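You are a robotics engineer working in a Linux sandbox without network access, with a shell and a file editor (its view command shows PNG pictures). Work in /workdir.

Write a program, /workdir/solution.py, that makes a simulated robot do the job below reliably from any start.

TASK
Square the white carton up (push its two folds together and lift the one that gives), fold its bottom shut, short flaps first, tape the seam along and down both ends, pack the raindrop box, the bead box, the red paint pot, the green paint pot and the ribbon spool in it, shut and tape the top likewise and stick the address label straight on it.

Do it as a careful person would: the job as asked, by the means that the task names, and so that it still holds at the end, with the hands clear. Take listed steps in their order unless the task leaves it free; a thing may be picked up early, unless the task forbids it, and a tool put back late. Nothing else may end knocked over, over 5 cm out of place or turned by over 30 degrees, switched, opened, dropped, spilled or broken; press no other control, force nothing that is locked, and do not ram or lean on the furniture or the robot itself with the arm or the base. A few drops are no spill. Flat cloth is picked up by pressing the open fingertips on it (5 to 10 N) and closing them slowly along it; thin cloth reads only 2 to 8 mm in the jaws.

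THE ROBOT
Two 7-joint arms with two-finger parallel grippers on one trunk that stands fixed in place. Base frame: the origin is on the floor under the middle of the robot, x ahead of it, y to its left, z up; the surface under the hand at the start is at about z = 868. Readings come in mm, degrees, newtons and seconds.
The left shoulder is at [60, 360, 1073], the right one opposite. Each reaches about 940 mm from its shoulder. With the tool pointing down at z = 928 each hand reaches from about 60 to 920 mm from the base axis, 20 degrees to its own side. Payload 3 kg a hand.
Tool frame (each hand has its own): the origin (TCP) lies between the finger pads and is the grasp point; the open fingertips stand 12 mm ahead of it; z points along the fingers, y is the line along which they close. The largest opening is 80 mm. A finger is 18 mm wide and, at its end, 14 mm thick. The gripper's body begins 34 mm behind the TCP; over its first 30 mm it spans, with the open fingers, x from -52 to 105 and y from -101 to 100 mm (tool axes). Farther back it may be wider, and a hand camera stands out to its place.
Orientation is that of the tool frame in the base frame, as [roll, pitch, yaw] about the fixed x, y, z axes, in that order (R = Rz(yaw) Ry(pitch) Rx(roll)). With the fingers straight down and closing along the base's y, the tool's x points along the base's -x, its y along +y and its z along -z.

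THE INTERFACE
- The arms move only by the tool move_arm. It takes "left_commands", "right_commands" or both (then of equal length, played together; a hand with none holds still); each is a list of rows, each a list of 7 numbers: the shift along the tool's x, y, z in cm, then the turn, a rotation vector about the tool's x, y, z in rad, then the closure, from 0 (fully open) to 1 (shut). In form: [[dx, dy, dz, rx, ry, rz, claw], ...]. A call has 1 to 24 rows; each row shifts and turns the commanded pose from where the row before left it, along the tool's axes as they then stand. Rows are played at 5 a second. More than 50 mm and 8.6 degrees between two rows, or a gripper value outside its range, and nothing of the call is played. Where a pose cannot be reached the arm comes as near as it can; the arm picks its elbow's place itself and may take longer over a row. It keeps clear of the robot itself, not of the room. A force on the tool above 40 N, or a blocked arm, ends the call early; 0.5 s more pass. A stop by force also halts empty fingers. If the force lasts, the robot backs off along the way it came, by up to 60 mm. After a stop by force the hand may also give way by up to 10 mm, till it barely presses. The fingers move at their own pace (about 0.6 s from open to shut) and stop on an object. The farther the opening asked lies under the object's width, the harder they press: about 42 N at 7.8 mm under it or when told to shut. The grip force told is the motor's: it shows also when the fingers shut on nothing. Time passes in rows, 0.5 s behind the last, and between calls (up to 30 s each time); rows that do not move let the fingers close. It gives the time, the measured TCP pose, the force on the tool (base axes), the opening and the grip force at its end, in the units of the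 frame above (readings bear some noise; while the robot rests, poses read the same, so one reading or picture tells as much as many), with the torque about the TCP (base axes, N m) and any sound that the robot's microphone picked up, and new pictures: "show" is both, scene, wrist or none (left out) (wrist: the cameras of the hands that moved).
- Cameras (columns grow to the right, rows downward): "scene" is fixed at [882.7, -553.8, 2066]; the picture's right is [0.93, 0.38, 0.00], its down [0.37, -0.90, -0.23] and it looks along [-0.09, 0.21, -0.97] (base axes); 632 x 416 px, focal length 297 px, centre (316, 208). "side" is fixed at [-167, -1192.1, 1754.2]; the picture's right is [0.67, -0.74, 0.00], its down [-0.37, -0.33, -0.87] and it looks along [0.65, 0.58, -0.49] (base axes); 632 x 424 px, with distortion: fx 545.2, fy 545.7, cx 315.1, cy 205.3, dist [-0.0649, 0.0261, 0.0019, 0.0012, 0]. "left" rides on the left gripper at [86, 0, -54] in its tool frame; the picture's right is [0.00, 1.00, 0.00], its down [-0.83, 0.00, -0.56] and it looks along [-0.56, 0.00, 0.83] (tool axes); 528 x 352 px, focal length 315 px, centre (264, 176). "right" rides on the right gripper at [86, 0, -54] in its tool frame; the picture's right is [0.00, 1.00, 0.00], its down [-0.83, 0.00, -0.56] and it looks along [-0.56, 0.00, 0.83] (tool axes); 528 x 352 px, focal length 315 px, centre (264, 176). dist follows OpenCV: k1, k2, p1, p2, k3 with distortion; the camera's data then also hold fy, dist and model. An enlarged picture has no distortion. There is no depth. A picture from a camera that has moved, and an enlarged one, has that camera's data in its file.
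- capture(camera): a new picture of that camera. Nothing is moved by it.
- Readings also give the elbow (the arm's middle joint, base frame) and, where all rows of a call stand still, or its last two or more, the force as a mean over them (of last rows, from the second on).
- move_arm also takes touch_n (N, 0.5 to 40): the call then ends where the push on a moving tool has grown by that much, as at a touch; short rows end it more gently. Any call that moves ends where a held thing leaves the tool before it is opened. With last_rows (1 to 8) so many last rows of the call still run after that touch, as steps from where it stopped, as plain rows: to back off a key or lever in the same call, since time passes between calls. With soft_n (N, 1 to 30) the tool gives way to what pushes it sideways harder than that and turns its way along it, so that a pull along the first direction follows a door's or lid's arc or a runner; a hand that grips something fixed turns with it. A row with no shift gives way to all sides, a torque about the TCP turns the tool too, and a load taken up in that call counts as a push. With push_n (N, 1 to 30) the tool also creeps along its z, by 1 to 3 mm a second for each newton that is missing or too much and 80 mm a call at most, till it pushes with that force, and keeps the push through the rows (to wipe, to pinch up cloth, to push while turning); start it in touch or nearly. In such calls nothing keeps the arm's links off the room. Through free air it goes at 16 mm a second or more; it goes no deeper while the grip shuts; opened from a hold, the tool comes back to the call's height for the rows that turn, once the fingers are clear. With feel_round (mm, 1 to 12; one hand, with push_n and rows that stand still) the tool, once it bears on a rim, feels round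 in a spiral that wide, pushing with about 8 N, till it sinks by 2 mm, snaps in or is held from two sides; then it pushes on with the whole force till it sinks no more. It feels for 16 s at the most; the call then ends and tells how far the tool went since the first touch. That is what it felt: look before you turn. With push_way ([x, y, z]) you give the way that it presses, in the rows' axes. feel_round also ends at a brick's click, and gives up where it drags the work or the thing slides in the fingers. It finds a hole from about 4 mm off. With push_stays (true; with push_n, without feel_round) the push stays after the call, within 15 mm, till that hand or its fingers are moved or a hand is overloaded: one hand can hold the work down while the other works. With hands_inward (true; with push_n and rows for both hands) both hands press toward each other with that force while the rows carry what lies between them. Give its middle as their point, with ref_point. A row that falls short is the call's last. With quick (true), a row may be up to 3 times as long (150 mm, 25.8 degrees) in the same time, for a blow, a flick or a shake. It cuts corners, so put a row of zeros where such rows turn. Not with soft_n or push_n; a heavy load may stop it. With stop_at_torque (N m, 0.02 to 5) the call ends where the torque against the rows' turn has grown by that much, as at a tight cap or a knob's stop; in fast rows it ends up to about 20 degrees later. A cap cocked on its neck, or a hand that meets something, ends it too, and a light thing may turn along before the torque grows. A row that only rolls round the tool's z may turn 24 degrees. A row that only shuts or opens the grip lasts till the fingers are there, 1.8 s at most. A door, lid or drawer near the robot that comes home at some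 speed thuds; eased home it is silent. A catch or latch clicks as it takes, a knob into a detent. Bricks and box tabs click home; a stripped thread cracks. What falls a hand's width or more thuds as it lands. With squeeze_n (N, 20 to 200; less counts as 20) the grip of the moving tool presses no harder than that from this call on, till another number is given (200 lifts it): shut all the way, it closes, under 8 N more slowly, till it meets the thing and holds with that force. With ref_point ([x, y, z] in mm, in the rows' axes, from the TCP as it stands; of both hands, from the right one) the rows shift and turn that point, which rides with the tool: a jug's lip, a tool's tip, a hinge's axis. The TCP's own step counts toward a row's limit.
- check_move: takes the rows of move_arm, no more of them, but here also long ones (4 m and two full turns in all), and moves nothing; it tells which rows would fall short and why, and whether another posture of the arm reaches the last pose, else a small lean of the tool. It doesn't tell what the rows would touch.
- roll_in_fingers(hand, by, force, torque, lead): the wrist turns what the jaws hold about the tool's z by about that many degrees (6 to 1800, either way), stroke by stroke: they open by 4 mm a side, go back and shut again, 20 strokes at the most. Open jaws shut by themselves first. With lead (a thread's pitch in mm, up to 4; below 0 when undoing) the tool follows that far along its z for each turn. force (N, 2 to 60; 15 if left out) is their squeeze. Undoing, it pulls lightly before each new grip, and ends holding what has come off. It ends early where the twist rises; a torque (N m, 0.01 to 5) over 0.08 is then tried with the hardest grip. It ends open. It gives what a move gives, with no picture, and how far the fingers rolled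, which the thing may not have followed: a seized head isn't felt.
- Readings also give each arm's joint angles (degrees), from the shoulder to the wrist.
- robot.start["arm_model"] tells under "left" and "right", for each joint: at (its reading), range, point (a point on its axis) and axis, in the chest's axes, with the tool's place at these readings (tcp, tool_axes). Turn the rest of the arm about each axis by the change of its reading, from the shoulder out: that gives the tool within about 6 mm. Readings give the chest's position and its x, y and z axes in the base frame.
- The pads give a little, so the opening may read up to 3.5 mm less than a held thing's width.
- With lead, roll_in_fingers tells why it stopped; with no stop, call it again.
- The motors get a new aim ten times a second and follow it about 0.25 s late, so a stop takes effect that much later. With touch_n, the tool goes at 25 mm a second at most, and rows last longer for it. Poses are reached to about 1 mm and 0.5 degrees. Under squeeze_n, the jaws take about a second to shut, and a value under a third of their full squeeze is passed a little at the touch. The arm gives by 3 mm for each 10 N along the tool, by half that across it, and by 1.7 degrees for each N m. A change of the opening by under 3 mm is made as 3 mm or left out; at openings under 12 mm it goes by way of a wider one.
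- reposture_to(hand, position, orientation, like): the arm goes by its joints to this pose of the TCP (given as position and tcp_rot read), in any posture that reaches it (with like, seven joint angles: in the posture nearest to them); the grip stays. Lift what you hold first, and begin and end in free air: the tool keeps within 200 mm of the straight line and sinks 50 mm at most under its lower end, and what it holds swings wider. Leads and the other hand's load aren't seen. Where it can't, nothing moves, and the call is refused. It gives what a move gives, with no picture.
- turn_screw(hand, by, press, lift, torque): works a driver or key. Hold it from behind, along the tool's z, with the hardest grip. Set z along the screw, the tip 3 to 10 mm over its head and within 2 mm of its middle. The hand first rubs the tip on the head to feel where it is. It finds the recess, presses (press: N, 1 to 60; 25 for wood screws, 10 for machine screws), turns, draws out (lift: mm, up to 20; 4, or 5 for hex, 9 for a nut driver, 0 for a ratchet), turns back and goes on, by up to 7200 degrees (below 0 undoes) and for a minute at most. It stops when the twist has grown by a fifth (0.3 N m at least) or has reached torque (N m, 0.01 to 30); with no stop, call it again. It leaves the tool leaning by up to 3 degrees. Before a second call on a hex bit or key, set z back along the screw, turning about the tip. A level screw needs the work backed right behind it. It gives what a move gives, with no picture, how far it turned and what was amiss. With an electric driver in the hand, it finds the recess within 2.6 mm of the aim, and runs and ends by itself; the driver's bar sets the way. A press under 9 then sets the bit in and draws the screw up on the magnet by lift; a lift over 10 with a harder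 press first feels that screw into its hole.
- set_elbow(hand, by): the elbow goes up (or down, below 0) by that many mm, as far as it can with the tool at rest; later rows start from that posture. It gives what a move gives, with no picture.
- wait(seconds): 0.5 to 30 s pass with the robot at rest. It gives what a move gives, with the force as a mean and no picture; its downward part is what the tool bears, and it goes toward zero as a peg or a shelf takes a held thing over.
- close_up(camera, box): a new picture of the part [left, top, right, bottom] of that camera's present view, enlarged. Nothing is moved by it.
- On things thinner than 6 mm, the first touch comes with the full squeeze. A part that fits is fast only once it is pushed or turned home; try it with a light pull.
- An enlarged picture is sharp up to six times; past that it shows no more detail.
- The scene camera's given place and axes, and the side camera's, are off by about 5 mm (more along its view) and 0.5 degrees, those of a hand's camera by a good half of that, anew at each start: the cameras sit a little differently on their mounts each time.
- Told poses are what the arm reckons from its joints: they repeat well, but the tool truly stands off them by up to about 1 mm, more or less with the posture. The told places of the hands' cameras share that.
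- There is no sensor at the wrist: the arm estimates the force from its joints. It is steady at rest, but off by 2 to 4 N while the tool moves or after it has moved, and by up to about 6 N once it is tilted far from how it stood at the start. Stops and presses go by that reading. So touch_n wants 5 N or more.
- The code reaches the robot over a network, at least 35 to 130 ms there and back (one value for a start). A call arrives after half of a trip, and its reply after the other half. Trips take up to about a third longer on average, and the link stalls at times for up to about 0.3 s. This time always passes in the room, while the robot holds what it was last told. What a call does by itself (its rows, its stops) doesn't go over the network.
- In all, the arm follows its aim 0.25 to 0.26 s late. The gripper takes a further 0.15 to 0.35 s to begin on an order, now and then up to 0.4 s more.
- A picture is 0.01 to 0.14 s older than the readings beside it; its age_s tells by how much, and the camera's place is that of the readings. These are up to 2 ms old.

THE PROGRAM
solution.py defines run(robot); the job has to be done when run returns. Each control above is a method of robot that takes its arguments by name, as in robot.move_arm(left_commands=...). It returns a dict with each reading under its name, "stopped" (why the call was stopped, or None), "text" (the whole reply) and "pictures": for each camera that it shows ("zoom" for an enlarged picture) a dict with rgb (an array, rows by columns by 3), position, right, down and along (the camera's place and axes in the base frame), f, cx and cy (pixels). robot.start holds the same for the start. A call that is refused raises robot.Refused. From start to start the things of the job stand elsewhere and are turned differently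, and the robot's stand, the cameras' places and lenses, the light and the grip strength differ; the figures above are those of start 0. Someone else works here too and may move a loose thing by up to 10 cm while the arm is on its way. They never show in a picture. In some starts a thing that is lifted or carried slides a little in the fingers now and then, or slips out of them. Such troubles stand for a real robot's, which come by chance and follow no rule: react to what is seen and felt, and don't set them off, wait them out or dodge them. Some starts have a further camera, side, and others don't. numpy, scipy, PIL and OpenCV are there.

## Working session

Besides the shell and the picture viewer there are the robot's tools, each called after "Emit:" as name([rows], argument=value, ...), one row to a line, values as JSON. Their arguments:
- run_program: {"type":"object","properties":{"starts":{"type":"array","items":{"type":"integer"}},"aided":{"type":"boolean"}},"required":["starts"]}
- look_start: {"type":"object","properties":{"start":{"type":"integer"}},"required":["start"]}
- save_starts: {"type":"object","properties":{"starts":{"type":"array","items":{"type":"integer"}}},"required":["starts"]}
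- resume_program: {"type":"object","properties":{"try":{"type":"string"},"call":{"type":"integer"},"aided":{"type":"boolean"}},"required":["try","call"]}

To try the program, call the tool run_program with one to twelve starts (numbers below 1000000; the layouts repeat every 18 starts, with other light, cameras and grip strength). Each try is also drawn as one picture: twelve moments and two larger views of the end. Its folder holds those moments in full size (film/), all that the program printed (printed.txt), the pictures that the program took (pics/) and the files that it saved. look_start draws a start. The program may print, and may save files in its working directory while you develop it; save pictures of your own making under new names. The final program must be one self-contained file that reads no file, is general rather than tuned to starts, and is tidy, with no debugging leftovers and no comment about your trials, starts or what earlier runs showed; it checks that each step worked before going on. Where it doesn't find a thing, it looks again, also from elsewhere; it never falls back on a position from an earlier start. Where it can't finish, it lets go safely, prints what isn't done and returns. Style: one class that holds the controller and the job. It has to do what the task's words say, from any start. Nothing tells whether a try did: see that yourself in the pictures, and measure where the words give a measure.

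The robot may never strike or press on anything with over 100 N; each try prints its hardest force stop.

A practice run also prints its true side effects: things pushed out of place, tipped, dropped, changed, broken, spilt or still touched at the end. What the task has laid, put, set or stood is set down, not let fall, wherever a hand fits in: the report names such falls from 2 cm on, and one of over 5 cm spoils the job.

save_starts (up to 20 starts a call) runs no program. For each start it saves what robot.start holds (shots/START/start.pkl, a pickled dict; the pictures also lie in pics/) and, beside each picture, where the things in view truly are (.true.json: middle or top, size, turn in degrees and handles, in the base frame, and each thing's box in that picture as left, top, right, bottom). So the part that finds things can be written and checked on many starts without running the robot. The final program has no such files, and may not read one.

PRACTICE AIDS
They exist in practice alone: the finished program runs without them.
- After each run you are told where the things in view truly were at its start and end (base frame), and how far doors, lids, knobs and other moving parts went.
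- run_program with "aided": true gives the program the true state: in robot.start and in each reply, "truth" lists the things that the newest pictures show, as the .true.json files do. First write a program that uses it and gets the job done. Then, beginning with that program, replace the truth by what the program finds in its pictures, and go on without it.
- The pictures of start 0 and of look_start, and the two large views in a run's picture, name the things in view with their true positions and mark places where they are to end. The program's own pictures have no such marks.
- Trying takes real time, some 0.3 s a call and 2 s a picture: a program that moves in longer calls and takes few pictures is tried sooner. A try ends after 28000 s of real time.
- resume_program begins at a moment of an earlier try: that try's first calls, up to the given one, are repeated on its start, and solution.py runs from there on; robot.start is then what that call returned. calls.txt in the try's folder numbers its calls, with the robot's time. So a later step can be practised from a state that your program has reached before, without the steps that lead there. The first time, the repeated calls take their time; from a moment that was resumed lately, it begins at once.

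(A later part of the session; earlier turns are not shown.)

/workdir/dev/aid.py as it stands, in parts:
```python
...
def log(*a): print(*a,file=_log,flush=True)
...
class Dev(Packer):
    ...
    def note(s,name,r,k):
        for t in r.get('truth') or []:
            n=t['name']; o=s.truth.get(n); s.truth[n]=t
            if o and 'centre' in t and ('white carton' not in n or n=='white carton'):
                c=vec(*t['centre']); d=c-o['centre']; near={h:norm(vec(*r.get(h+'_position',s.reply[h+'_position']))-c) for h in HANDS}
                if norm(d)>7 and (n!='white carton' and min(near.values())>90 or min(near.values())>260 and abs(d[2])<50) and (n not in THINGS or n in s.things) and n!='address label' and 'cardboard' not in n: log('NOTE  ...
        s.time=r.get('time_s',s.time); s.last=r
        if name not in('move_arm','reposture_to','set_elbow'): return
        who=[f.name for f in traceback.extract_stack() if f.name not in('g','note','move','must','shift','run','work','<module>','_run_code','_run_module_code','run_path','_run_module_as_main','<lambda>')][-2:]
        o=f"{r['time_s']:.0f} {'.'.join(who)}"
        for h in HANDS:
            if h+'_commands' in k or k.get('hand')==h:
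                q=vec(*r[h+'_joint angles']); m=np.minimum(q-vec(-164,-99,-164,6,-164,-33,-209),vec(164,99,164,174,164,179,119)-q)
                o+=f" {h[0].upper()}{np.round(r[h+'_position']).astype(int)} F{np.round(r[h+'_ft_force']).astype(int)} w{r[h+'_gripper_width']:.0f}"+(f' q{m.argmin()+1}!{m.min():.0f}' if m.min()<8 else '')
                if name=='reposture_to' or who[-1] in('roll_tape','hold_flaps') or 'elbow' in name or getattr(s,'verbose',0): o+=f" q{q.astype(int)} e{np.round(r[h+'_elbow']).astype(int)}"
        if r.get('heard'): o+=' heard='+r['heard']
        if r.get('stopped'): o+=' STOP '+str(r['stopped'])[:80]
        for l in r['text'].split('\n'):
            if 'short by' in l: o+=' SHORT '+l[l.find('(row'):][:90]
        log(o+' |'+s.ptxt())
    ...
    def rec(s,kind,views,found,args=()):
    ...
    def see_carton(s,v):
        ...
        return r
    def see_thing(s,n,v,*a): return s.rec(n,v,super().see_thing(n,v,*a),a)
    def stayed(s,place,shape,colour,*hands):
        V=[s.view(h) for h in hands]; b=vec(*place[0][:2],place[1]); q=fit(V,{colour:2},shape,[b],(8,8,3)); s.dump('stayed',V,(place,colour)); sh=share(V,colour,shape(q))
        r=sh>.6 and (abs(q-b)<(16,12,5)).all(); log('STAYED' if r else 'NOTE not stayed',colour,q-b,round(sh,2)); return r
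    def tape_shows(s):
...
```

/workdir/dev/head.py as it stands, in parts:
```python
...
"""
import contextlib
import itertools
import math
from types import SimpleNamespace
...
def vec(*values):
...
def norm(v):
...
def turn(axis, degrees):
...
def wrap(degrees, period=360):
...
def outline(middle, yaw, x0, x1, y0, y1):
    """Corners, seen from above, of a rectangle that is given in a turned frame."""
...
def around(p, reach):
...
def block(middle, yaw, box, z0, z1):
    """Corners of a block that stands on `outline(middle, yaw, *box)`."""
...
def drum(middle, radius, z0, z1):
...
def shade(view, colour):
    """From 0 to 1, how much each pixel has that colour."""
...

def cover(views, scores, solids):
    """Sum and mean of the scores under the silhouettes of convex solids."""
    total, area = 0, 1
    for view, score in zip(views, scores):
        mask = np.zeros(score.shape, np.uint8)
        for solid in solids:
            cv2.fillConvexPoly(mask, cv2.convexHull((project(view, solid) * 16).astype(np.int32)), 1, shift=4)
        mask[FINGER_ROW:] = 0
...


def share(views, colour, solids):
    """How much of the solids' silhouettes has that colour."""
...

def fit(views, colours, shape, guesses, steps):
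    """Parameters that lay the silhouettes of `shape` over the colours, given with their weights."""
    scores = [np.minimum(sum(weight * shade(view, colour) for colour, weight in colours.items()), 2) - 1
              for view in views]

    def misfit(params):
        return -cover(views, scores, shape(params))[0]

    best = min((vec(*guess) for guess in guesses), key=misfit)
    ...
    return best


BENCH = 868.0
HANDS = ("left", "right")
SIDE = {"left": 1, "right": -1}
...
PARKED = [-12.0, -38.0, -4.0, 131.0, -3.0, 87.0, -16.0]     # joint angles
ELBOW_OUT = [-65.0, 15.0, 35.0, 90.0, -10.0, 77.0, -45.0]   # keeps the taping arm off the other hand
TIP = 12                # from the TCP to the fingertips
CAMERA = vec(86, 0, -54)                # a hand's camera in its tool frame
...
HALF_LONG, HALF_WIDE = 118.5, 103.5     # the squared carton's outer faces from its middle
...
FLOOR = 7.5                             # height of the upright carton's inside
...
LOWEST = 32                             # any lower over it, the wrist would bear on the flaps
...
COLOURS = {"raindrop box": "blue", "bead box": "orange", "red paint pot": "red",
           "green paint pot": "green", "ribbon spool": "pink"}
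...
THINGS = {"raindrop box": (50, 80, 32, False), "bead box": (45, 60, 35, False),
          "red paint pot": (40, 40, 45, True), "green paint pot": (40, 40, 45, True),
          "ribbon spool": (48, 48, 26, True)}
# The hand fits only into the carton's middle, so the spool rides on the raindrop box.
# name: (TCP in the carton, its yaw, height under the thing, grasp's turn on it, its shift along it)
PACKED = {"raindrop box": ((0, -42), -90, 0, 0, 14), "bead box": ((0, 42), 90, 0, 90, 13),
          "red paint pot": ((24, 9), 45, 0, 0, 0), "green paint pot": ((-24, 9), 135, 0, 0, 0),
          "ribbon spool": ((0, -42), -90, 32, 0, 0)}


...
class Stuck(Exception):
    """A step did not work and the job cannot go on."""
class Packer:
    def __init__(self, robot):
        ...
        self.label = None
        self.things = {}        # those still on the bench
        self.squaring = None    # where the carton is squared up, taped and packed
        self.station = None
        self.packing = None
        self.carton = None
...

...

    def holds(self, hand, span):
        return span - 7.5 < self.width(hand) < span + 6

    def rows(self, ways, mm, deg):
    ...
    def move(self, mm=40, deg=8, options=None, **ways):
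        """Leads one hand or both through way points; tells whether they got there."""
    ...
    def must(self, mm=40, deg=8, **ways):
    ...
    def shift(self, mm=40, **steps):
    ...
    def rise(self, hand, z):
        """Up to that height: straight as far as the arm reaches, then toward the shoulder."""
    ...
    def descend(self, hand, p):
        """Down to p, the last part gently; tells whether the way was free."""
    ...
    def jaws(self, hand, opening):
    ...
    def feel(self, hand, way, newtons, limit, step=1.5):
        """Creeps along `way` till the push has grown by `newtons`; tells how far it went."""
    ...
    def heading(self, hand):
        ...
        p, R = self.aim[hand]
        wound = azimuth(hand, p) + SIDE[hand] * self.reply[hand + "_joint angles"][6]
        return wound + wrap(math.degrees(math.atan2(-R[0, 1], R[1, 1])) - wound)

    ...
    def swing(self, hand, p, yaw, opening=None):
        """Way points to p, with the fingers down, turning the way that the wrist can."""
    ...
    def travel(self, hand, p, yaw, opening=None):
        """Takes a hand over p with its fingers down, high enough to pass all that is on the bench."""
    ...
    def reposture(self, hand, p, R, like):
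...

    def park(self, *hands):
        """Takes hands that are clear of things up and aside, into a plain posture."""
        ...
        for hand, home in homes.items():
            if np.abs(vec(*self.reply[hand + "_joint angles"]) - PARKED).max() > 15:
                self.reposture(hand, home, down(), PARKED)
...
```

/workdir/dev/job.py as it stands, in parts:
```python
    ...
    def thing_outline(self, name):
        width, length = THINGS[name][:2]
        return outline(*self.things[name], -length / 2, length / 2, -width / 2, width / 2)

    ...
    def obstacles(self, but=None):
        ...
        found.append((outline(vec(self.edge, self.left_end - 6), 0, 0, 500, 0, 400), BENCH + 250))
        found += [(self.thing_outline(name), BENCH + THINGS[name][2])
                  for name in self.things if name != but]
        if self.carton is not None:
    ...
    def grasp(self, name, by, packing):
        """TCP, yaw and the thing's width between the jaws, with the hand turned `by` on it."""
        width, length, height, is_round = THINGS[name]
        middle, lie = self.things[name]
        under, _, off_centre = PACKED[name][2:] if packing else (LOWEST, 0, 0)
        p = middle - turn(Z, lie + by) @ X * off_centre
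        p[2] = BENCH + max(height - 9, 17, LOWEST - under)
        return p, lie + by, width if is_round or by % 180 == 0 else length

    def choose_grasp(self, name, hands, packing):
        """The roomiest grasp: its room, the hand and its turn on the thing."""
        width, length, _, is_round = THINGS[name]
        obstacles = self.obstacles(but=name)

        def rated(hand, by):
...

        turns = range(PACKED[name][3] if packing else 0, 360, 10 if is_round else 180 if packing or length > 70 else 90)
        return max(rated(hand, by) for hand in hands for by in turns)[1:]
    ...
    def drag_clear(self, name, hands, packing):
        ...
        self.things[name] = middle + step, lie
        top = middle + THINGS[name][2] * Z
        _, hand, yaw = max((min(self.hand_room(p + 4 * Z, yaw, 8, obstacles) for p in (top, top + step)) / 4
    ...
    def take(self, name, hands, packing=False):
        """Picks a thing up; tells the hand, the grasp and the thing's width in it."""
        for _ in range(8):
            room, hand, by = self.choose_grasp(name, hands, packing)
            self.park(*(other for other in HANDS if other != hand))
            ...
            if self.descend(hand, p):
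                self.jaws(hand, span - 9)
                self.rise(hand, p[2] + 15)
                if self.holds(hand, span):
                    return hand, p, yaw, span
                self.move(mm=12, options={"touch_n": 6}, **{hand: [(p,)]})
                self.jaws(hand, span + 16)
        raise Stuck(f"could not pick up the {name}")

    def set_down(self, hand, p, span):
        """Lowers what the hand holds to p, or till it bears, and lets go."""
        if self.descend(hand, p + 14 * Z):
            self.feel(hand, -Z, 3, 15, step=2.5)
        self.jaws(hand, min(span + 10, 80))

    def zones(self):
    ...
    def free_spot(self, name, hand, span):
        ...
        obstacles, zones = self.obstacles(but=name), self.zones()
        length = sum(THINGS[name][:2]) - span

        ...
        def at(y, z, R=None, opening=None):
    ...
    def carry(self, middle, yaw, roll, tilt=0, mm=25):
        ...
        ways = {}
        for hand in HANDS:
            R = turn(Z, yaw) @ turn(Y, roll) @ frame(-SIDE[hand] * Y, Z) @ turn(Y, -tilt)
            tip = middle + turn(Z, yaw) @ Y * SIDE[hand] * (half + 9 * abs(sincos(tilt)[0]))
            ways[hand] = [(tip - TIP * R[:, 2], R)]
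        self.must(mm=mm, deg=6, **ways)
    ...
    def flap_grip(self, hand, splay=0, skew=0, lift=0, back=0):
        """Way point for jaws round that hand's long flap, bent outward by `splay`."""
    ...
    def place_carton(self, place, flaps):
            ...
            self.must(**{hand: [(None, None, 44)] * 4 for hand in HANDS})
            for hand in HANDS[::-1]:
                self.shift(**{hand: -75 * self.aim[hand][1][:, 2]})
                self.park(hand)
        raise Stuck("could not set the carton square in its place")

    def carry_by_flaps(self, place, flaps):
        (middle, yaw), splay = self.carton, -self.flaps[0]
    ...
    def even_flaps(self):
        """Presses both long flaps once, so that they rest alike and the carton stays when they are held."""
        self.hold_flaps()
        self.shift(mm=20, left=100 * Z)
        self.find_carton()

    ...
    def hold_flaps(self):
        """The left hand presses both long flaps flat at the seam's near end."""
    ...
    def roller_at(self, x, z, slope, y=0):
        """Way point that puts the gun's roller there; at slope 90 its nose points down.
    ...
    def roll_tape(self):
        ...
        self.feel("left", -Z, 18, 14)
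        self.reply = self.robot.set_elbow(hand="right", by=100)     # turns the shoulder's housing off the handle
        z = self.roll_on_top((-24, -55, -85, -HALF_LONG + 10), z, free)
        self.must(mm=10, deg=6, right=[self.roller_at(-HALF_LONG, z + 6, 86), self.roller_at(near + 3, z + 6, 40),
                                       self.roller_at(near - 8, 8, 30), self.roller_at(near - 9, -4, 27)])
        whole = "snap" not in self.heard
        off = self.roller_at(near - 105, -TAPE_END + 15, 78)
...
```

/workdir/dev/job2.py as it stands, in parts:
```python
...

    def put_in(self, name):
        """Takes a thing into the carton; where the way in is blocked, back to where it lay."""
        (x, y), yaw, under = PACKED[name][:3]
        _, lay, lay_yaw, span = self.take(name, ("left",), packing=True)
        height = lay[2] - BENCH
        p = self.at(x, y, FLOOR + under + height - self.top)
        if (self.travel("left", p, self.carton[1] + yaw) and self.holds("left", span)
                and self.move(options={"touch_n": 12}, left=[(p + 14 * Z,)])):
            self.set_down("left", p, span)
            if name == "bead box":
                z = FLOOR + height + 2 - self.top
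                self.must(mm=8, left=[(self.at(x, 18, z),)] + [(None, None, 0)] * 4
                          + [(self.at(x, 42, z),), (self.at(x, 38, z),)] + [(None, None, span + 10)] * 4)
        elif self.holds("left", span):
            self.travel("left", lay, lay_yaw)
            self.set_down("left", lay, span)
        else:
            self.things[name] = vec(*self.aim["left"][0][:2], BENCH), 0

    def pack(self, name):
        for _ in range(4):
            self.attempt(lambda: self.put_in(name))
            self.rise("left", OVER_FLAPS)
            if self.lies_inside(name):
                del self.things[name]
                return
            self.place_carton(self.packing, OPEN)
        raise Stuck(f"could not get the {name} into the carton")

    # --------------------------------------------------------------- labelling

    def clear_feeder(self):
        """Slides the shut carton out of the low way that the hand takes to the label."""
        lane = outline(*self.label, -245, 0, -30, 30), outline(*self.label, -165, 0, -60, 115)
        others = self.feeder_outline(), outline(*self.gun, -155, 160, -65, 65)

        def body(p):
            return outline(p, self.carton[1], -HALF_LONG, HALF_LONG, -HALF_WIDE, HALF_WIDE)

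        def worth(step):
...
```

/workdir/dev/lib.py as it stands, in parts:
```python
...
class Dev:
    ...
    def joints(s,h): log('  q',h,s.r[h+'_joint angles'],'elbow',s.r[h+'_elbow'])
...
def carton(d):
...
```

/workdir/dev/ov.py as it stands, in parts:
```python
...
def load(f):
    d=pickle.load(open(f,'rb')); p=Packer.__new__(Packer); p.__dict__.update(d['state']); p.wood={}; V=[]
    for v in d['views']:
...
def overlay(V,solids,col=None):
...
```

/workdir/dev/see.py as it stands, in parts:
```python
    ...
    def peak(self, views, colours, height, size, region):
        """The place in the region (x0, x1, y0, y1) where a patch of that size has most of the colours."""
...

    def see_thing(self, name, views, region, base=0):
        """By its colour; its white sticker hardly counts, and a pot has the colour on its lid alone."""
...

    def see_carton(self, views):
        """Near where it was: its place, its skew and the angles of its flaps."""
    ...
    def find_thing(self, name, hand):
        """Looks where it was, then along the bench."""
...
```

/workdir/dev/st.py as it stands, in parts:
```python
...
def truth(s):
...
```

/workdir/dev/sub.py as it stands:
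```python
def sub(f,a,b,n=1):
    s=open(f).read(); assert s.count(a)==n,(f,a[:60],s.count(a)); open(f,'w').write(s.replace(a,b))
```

View /workdir/pics/s.png

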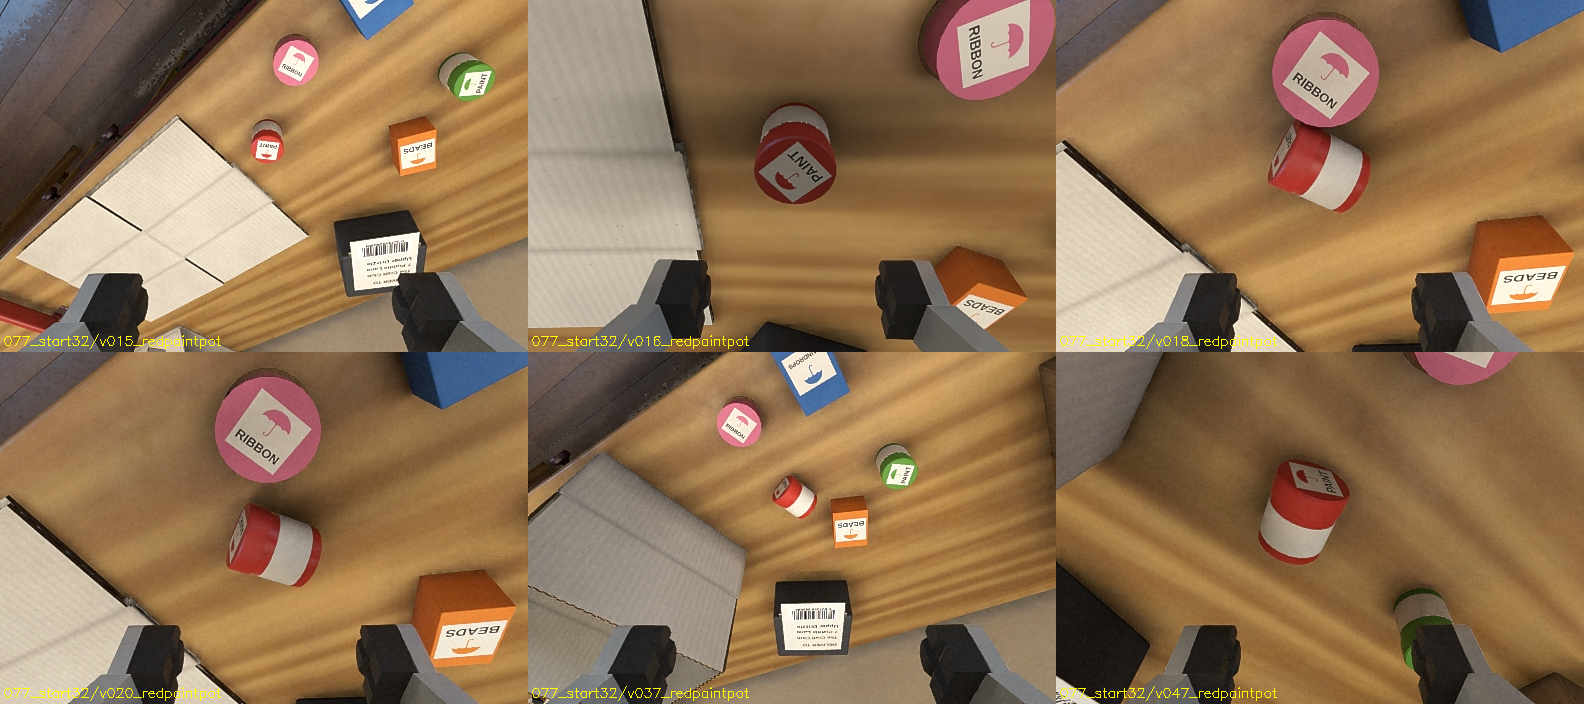

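```bash
cd /workdir/dev; grep -n "THINGS\[\|PACKED\|base" head.py job.py job2.py see.py | cut -c1-150; python3 - <<'EOF'
from sub import sub
# posture
sub('job.py','''        self.reply = self.robot.set_elbow(hand="right", by=100)     # turns the shoulder's housing off the handle
''','')
sub('job.py','''        self.must(mm=10, deg=6, right=[self.roller_at(-HALF_LONG, z + 6, 86), self.roller_at(near + 3, z + 6, 40),
                                       self.roller_at(near - 8, 8, 30), self.roller_at(near - 9, -4, 27)])
''','''        self.must(mm=10, right=[self.roller_at(-HALF_LONG, z + 6, 86)])
        shoulder, lean = self.joints("right")[:2]
        if abs(lean) < 8:       # the upper arm is upright: its housing can be turned off the handle's way
            self.swivel("right", shoulder + 8)
        self.must(mm=10, deg=6, right=[self.roller_at(near + 3, z + 6, 40), self.roller_at(near - 8, 8, 30),
                                       self.roller_at(near - 9, -4, 27)])
''')
sub('head.py','''    def holds(self, hand, span):
        return span - 7.5 < self.width(hand) < span + 6
''','''    def joints(self, hand):
        return vec(*self.reply[hand + "_joint angles"])

    def holds(self, hand, span):
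        return span - 7.5 < self.width(hand) < span + 6

    def carries(self, hand):
        return self.width(hand) > SHUT_ON_THING + 6
''')
sub('head.py','''SIDE[hand] * self.reply[hand + "_joint angles"][6]''','''SIDE[hand] * self.joints(hand)[6]''')
sub('head.py','''np.abs(vec(*self.reply[hand + "_joint angles"]) - PARKED)''','''np.abs(self.joints(hand) - PARKED)''')
sub('head.py','''    def park(self, *hands):''','''    def swivel(self, hand, by):
        """Swings the elbow outward while the hand stays."""
        self.reposture(hand, *self.aim[hand], (self.joints(hand) + vec(-by, 0, by, 0, 0, 0, 0)).tolist())

    def park(self, *hands):''')
sub('head.py','''TIP = 12  ''','''SHUT_ON_THING = 14      # opening asked for when gripping a small thing
TIP = 12  ''')
sub('job.py','''        for hand in HANDS:
            above = self.flap_grip(hand, splay, skew, back=68)
            self.must(**{hand: self.swing(hand, above[0], self.carton[1] - 90 - 90 * SIDE[hand], 44) + [above]})
''','''        for hand in HANDS[::-1]:
            above = self.flap_grip(hand, splay, skew, back=68)
            self.must(**{hand: self.swing(hand, above[0], self.carton[1] - 90 - 90 * SIDE[hand], 44) + [above]})
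            if hand == "right":
                self.swivel(hand, 20)
''')
sub('job.py','''        self.hold_flaps()
        self.shift(mm=20, left=100 * Z)
''','''        self.shift(right=-80 * Y)
        self.hold_flaps()
        self.shift(mm=20, left=100 * Z)
''')
# sizes as they lie
sub('head.py','''# name: (TCP in the carton, its yaw, height under the thing, grasp's turn on it, its shift along it)
PACKED = {"raindrop box": ((0, -42), -90, 0, 0, 14), "bead box": ((0, 42), 90, 0, 90, 13),
          "red paint pot": ((24, 9), 45, 0, 0, 0), "green paint pot": ((-24, 9), 135, 0, 0, 0),
          "ribbon spool": ((0, -42), -90, 32, 0, 0)}
''','''SPOTS = (0, -43, -90), (0, 42, 90), (25, 10, 45), (-25, 10, 135), (25, -10, -45), (-25, -10, -135)  # TCP and yaw
# name: (spot, height under the thing, grasp's turn on it, its shift along it)
PACKED = {"raindrop box": (SPOTS[0], 0, 0, 15), "bead box": (SPOTS[1], 0, 90, 13),
          "red paint pot": (SPOTS[2], 0, 0, 0), "green paint pot": (SPOTS[3], 0, 0, 0),
          "ribbon spool": (SPOTS[0], 32, 0, 0)}
''')
sub('head.py','''        self.things = {}        # those still on the bench
''','''        self.things = {}        # those still on the bench
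        self.size = dict(THINGS)    # as they lie
        self.fallen = set()     # those that may lie on another side than at first
''')
sub('job.py','''        width, length = THINGS[name][:2]
        return outline(*self.things[name]''','''        width, length = self.size[name][:2]
        return outline(*self.things[name]''')
sub('job.py','''BENCH + THINGS[name][2])
                  for name''','''BENCH + self.size[name][2])
                  for name''')
sub('job.py','''        width, length, height, is_round = THINGS[name]
        middle, lie = self.things[name]
        under, _, off_centre = PACKED[name][2:] if packing else (LOWEST, 0, 0)
        p = middle - turn(Z, lie + by) @ X * off_centre
        p[2] = BENCH + max(height - 9, 17, LOWEST - under)
''','''        width, length, height, is_round = self.size[name]
        middle, lie = self.things[name]
        under, _, off_centre = PACKED[name][1:] if packing else (LOWEST, 0, 0)
        p = middle - turn(Z, lie + by) @ X * (off_centre if self.size[name] == THINGS[name] else 0)
        p[2] = BENCH + max(height - 9, 24, LOWEST - under)      # any lower, a pad would jam in the spool
''')
sub('job.py','''        width, length, _, is_round = THINGS[name]
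        obstacles = self.obstacles(but=name)
''','''        width, length, _, is_round = self.size[name]
        obstacles = self.obstacles(but=name)
''')
sub('job.py','''turns = range(PACKED[name][3] if packing else 0,''','''turns = range(PACKED[name][2] if packing else 0,''')
sub('job.py','''        top = middle + THINGS[name][2] * Z''','''        top = middle + self.size[name][2] * Z''')
sub('job.py','''            middle, lie = self.things[name]
            found = self.see_thing(name, [self.view(hand)], around(middle, 120))
            if not found:
                self.find_thing(name, hand)
                continue
            self.things[name] = found[0], 0 if THINGS[name][3] else lie + wrap(found[1] - lie, 180)
            if norm(found[0] - middle) > 15 or abs(self.things[name][1] - lie) > 15:
                continue
''','''            (middle, lie), size = self.things[name], self.size[name]
            found = self.see_thing(name, [self.view(hand)], around(middle, 120))
            if not found:
                self.find_thing(name, hand)
                continue
            self.things[name] = found[0], 0 if self.size[name][3] else lie + wrap(found[1] - lie, 180)
            if norm(found[0] - middle) > 15 or abs(self.things[name][1] - lie) > 15 or self.size[name] != size:
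                continue
''')
sub('job.py','''                self.jaws(hand, span - 9)
                self.rise(hand, p[2] + 15)
                if self.holds(hand, span):
                    return hand, p, yaw, span
                self.move(mm=12, options={"touch_n": 6}, **{hand: [(p,)]})
                self.jaws(hand, span + 16)
''','''                self.jaws(hand, SHUT_ON_THING)
                self.rise(hand, p[2] + 15)
                if self.holds(hand, span) or name in self.fallen and self.carries(hand):
                    return hand, p, yaw, span
                self.move(mm=12, options={"touch_n": 6}, **{hand: [(p,)]})
                self.jaws(hand, span + 16)
            if tries > 2:
                self.fallen.add(name)
''')
sub('job.py','''        for _ in range(8):
            room, hand, by''','''        for tries in range(10):
            room, hand, by''')
sub('job.py','''    def set_down(self, hand, p, span):
        """Lowers what the hand holds to p, or till it bears, and lets go."""
        if self.descend(hand, p + 14 * Z):
            self.feel(hand, -Z, 3, 15, step=2.5)
        self.jaws(hand, min(span + 10, 80))
''','''    def set_down(self, hand, p, above=14):
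        """Lowers what the hand holds to p, or till it bears, and lets go."""
        if self.descend(hand, p + above * Z):
            self.feel(hand, -Z, 3, above + 1, step=2.5)
        self.jaws(hand, min(self.width(hand) + 12, 80))

    def left_under(self, hand, name, lie=0):
        self.things[name] = vec(*self.aim[hand][0][:2], BENCH), lie
''')
sub('job.py','''        length = sum(THINGS[name][:2]) - span''','''        length = sum(self.size[name][:2]) - span''')
sub('job.py','''        if self.holds(hand, span):
            self.set_down(hand, vec(spot[0], spot[1], p[2]), span)
        self.things[name] = vec(*self.aim[hand][0][:2], BENCH), yaw + (0 if span == THINGS[name][0] else 90)
''','''        if self.carries(hand):
            self.set_down(hand, vec(spot[0], spot[1], p[2]))
        if self.aim[hand][0][2] > p[2] + 20:
            self.fallen.add(name)
        self.things[name] = vec(*self.aim[hand][0][:2], BENCH), yaw + (0 if span == self.size[name][0] else 90)
''')
sub('job.py','''
    def left_under(self, hand, name, lie=0):
        self.things[name] = vec(*self.aim[hand][0][:2], BENCH), lie
''','')
s=open('job2.py').read(); a=s.index('    def put_in(self'); b=s.index('    def pack(self')
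s=s[:a]+'''    def put_in(self, name):
        """Takes a thing to its spot in the carton, or to another if that is taken; else back to where it lay."""
        own, under = PACKED[name][:2]
        _, lay, lay_yaw, _ = self.take(name, ("left",), packing=True)
        height = max(lay[2] - BENCH, LOWEST)
        above = lay[2] - BENCH + under - height + 14

        def lowered(spot):
            """Tells how far over the floor the thing stays."""
            p = self.at(*spot[:2], FLOOR + height - self.top)
            if self.travel("left", p, self.carton[1] + spot[2]) and self.carries("left"):
                self.move(options={"touch_n": 12}, left=[(p + above * Z,)])
            if not self.carries("left"):
                self.fallen.add(name)
                self.things[name] = vec(*self.aim["left"][0][:2], BENCH), 0
                raise Stuck(f"the {name} slipped out")
            return self.aim["left"][0][2] - p[2]

        over = {}
        for spot in (own, (1.1 * own[0], own[1] + 3, own[2]), *(other for other in SPOTS if other != own)):
            over[spot] = lowered(spot)
            if over[spot] < above + 1:
                self.set_down("left", self.aim["left"][0] - above * Z, above)
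                if spot == SPOTS[1] and name not in self.fallen:
                    self.push_back(height)
                return
        if lowered(min(over, key=over.get)) + FLOOR + self.size[name][2] < self.top - 6:
            self.jaws("left", min(self.width("left") + 12, 80))
        else:
            self.travel("left", lay, lay_yaw)
            self.set_down("left", lay)

    def push_back(self, height):
        """Pushes the thing just set down to the long wall, which makes room for the pots."""
        opening, z = self.opening["left"], FLOOR + height + 2 - self.top
        self.must(mm=8, left=[(self.at(0, 18, z),)] + [(None, None, 0)] * 4
                  + [(self.at(0, 42, z),), (self.at(0, 38, z),)] + [(None, None, opening)] * 4)

'''+s[b:]
s=s.replace("if spot == SPOTS[1] and name not in self.fallen:","""if spot == own and name == "bead box" and self.size[name] == THINGS[name]:""").replace("Pushes the thing just set down to","Pushes the bead box to")
open('job2.py','w').write(s)
s=open('see.py').read(); a=s.index('    def see_thing(self'); b=s.index('    def see_carton(self')
s=s[:a]+'''    def thing_shape(self, name, size, p):
        """An upright pot shows its colour on the lid alone."""
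        width, length, height, is_round = size
        if is_round:
            lid = "pot" in name and name not in self.fallen
            return [drum(p, width / 2, BENCH + (height - 10 if lid else 0), BENCH + height)]
        if THINGS[name][3]:
            lying = drum(0 * Z, width / 2, -length / 2, length / 2) @ (turn(Z, p[2]) @ turn(Y, 90)).T
            return [lying + (p[0], p[1], BENCH + height / 2)]
        return [block(p, p[2], (-length / 2, length / 2, -width / 2, width / 2), BENCH, BENCH + height)]

    def see_thing(self, name, views, region):
        """By its colour, with little weight on its white parts; notes on which side a fallen one lies."""
        width, length, height, is_round = THINGS[name]
        sizes, colours = [THINGS[name]], {COLOURS[name]: 2, "white": 1.1}
        if name in self.fallen:
            colours["white"] = 1.6
            sizes += [(width, height, width, False)] if is_round else [
                (height, length, width, False), (height, width, length, False)]
        x, y = self.peak(views, [COLOURS[name], "white"], height - 8, length, region)
        fits = []
        for size in sizes:
            shape, count = functools.partial(self.thing_shape, name, size), 2 if size[3] else 3
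            guesses = [(x + dx, y + dy, yaw)[:count] for dx in (-10, 0, 10) for dy in (-10, 0, 10)
                       for yaw in ([0] if size[3] else range(-90, 90, 20))]
            p = fit(views, colours, shape, guesses, (5, 5, 10)[:count])
            if not size[3]:
                corners = outline(p, p[2], *around((0, 0), (size[1] - size[0]) / 2))
                p = fit(views, colours, shape, [p, *((*corner, p[2] + 90) for corner in corners)], (5, 5, 10))
            fits.append((cover(views, scores(views, colours), shape(p))[0], size, (*p, 0)))
        _, size, p = max(fits)
        if share(views, COLOURS[name], self.thing_shape(name, size, p)) < 0.25:
            return None
        self.size[name] = size
        return vec(p[0], p[1], BENCH), p[2]

'''+s[b:]
open('see.py','w').write(s)
sub('head.py','''def fit(views, colours, shape, guesses, steps):
    """Parameters that lay the silhouettes of `shape` over the colours, given with their weights."""
    scores = [np.minimum(sum(weight * shade(view, colour) for colour, weight in colours.items()), 2) - 1
              for view in views]

    def misfit(params):
        return -cover(views, scores, shape(params))[0]
''','''def scores(views, colours):
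    """From -1 to 1, how much each pixel has the colours, which are given with their weights."""
    return [np.minimum(sum(weight * shade(view, colour) for colour, weight in colours.items()), 2) - 1
            for view in views]


def fit(views, colours, shape, guesses, steps):
    """Parameters that lay the silhouettes of `shape` over the colours."""
    images = scores(views, colours)

    def misfit(params):
        return -cover(views, images, shape(params))[0]
''')
sub('head.py','''def cover(views, scores, solids):
    """Sum and mean of the scores under the silhouettes of convex solids."""
    total, area = 0, 1
    for view, score in zip(views, scores):''','''def cover(views, images, solids):
    """Sum and mean of the images' values under the silhouettes of convex solids."""
    total, area = 0, 1
    for view, score in zip(views, images):''')
sub('head.py','import contextlib\n','import contextlib\nimport functools\n')
sub('ov.py',"p.wood={}; V=[]","p.wood={}; p.size=dict(THINGS); p.fallen=set(); V=[]")
sub('aid.py',"if name=='reposture_to' or who[-1] in('roll_tape','hold_flaps')","if name=='reposture_to' or who[-1] in('roll_tape','hold_flaps','grip_flaps','carry_by_flaps')")
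sub('aid.py',"def see_thing(s,n,v,*a): return s.rec(n,v,super().see_thing(n,v,*a),a)","""def see_thing(s,n,v,*a):
        r=s.rec(n,v,super().see_thing(n,v,*a),a)
        if n in s.fallen: log('NOTE fallen',n,s.size[n],'tilt',s.truth.get(n,{}).get('tilt'))
        return r""")
EOF
cat > v10.py <<'EOF'
from ov import *
I=[]
for f in sorted(sum((glob.glob('/workdir/runs/'+a) for a in sys.argv[1:]),[])):
    d,p,V=load(f); n=d['kind']; p.fallen={n}; r=p.see_thing(n,V,*d['args']); c,yaw=d['true']
    if r is None or c is None: print(f[14:],r,c); continue
    print(f[14:],p.size[n],(r[0]-c)[:2],round(r[1])); I.append(overlay(V[:1],p.thing_shape(n,p.size[n],(*r[0][:2],r[1]))))
I=I[:9]
while len(I)%3: I.append(I[0]*0)
cv2.imwrite('/workdir/pics/s.png',np.vstack([np.hstack(I[i:i+3]) for i in range(0,len(I),3)]))
EOF
python3 v10.py '077_start32/v0[1-4]*_redp*'
```

```text
head.py:3:Lengths are in mm, angles in degrees, forces in N, all in the robot's base frame unless
head.py:188:PACKED = {"raindrop box": ((0, -42), -90, 0, 0, 14), "bead box": ((0, 42), 90, 0, 90, 13),
job.py:7:        width, length = THINGS[name][:2]
job.py:57:        found += [(self.thing_outline(name), BENCH + THINGS[name][2])
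job.py:66:        width, length, height, is_round = THINGS[name]
job.py:68:        under, _, off_centre = PACKED[name][2:] if packing else (LOWEST, 0, 0)
job.py:75:        width, length, _, is_round = THINGS[name]
job.py:83:        turns = range(PACKED[name][3] if packing else 0, 360, 10 if is_round else 180 if packing or length > 70 else 90)
job.py:112:        top = middle + THINGS[name][2] * Z
job.py:141:            self.things[name] = found[0], 0 if THINGS[name][3] else lie + wrap(found[1] - lie, 180)
job.py:179:        length = sum(THINGS[name][:2]) - span
job.py:201:        self.things[name] = vec(*self.aim[hand][0][:2], BENCH), yaw + (0 if span == THINGS[name][0] else 90)
job2.py:31:        (x, y), yaw, under = PACKED[name][:3]
see.py:114:    def see_thing(self, name, views, region, base=0):
see.py:116:        width, length, height, is_round = THINGS[name]
see.py:117:        bottom, top, count = BENCH + base, BENCH + base + height, 2 if is_round else 3
see.py:124:        x, y = self.peak(views, [COLOURS[name], "white"], base + height - 8, length, region)
077_start32/v015_redpaintpot.pkl (40, 40, 45, True) [ 1.2 -1.3] 0
077_start32/v016_redpaintpot.pkl (40, 40, 45, True) [ 1.3 -0.3] 0
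077_start32/v017_redpaintpot.pkl (40, 45, 40, False) [ 0. -1.] 36
077_start32/v018_redpaintpot.pkl (40, 45, 40, False) [-1.1 -0.5] 35
077_start32/v019_redpaintpot.pkl (40, 45, 40, False) [-0.6 -1.5] 38
077_start32/v020_redpaintpot.pkl (40, 45, 40, False) [-0.7 -0.5] 44
077_start32/v021_redpaintpot.pkl (40, 45, 40, False) [0.2 0.7] 37
077_start32/v022_redpaintpot.pkl (40, 45, 40, False) [ 0.7 -0.5] 21
077_start32/v037_redpaintpot.pkl (40, 45, 40, False) [-1.3 -1.3] 24
077_start32/v047_redpaintpot.pkl (40, 45, 40, False) [0.1 0.3] 20
```

View /workdir/pics/s.png

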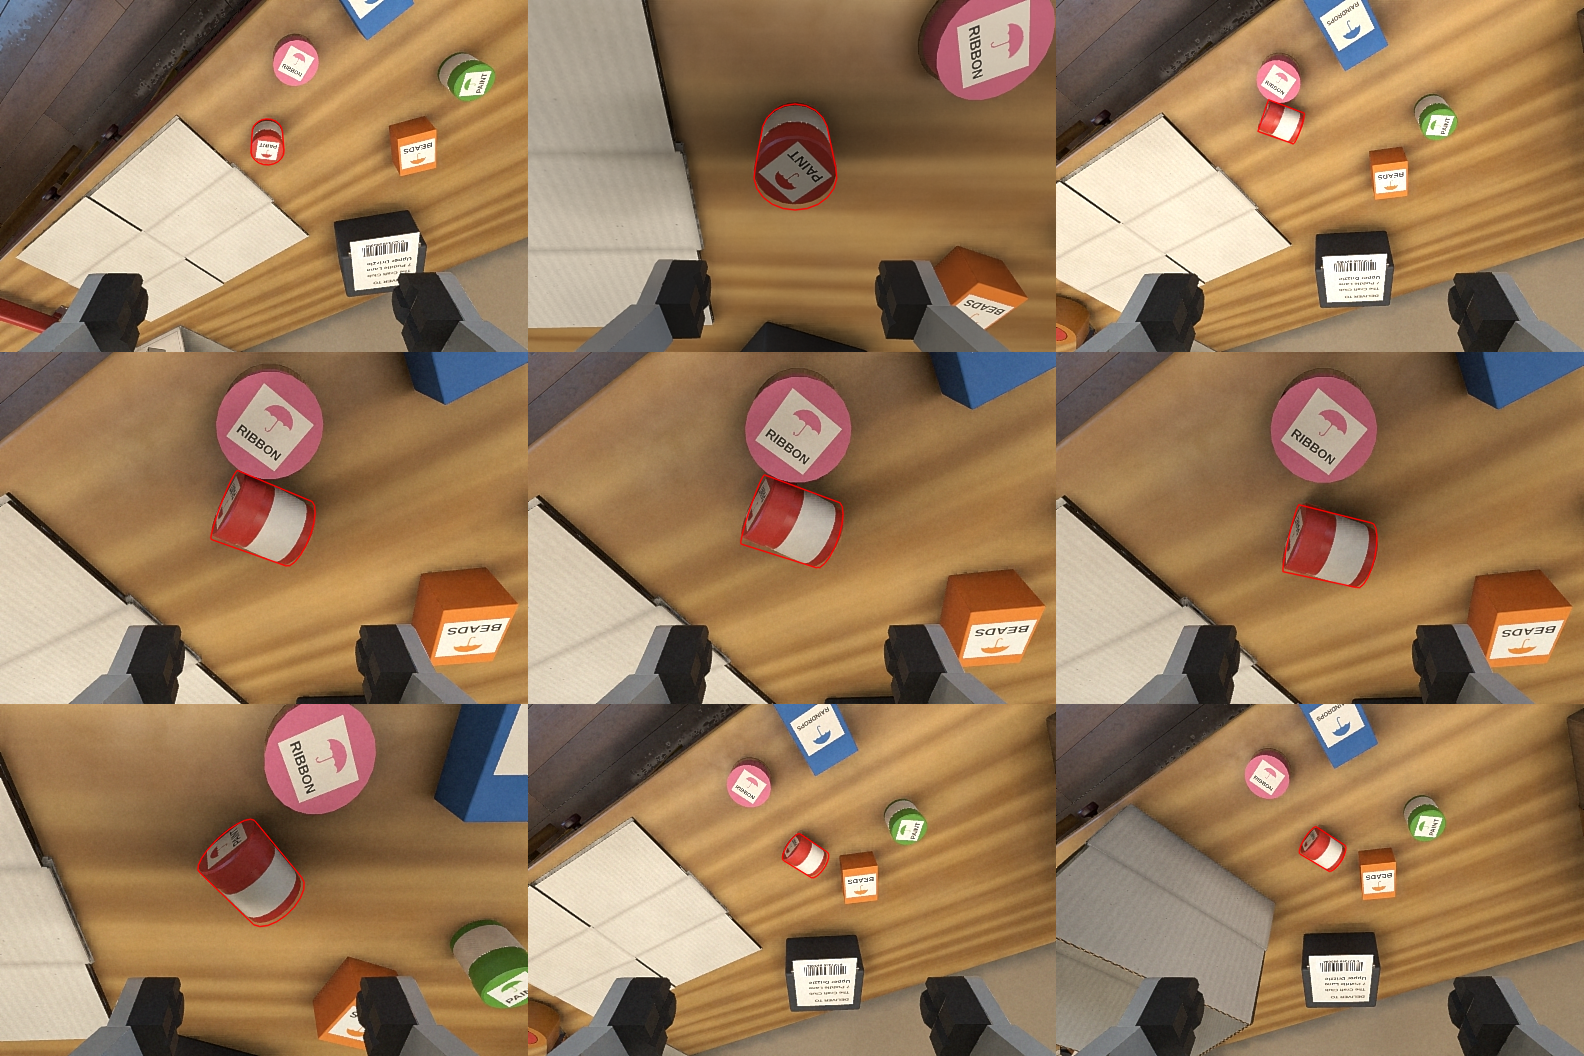

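```bash
cd /workdir/dev; cat > v11.py <<'EOF'
from ov import *
from collections import defaultdict
R=defaultdict(list)
fs=[f for f in sorted(glob.glob(f'/workdir/runs/{sys.argv[1]}/v*.pkl')) if any(k in f for k in sys.argv[2:])]
for f in fs:
    d,p,V=load(f); n=d['kind']; c,yaw=d['true']
    if c is None or c[2]>900: continue
    o=[]
    for fl in (set(),{n}):
        p.fallen=fl; p.size=dict(THINGS); r=p.see_thing(n,V,*d['args']); o.append(99 if r is None else norm((r[0]-c)[:2]))
    R[n,len(V)>1].append((*o,p.size[n]!=THINGS[n]))
for k,v in sorted(R.items()):
    v=np.array(v); print(k,len(v),'normal',np.percentile(v[:,0],(50,90,100)),'fallen',np.percentile(v[:,1],(50,90,100)),'wrong',int(v[:,2].sum()))
EOF
(timeout 550 python3 v11.py '078*' pot > o1.txt &  timeout 550 python3 v11.py '078_start[34]*' box spool > o2.txt; wait); cat o1.txt o2.txt
```

```text
('green paint pot', False) 34 normal [3.3 4.6 5. ] fallen [1.5 3.3 7.7] wrong 0
('green paint pot', True) 8 normal [4.7 7.  7.1] fallen [ 2.   8.6 10.1] wrong 2
('red paint pot', False) 34 normal [ 2.8  8.8 11.1] fallen [ 1.8  4.9 99. ] wrong 1
('red paint pot', True) 8 normal [ 3.   8.3 17.6] fallen [ 3.5 99.  99. ] wrong 0
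('bead box', False) 22 normal [1.2 2.4 3.7] fallen [1.3 3.7 5.2] wrong 3
('bead box', True) 6 normal [0.9 3.4 3.5] fallen [3.4 4.7 5.6] wrong 2
('raindrop box', False) 32 normal [1.7 3.1 4.3] fallen [1.7 3.1 3.9] wrong 0
('raindrop box', True) 6 normal [1.6 2.9 4. ] fallen [1.9 3.2 3.9] wrong 0
('ribbon spool', False) 33 normal [ 3.3 99.  99. ] fallen [ 5.1 99.  99. ] wrong 16
('ribbon spool', True) 6 normal [2.3 4.6 6.1] fallen [5.2 6.3 6.4] wrong 5
```

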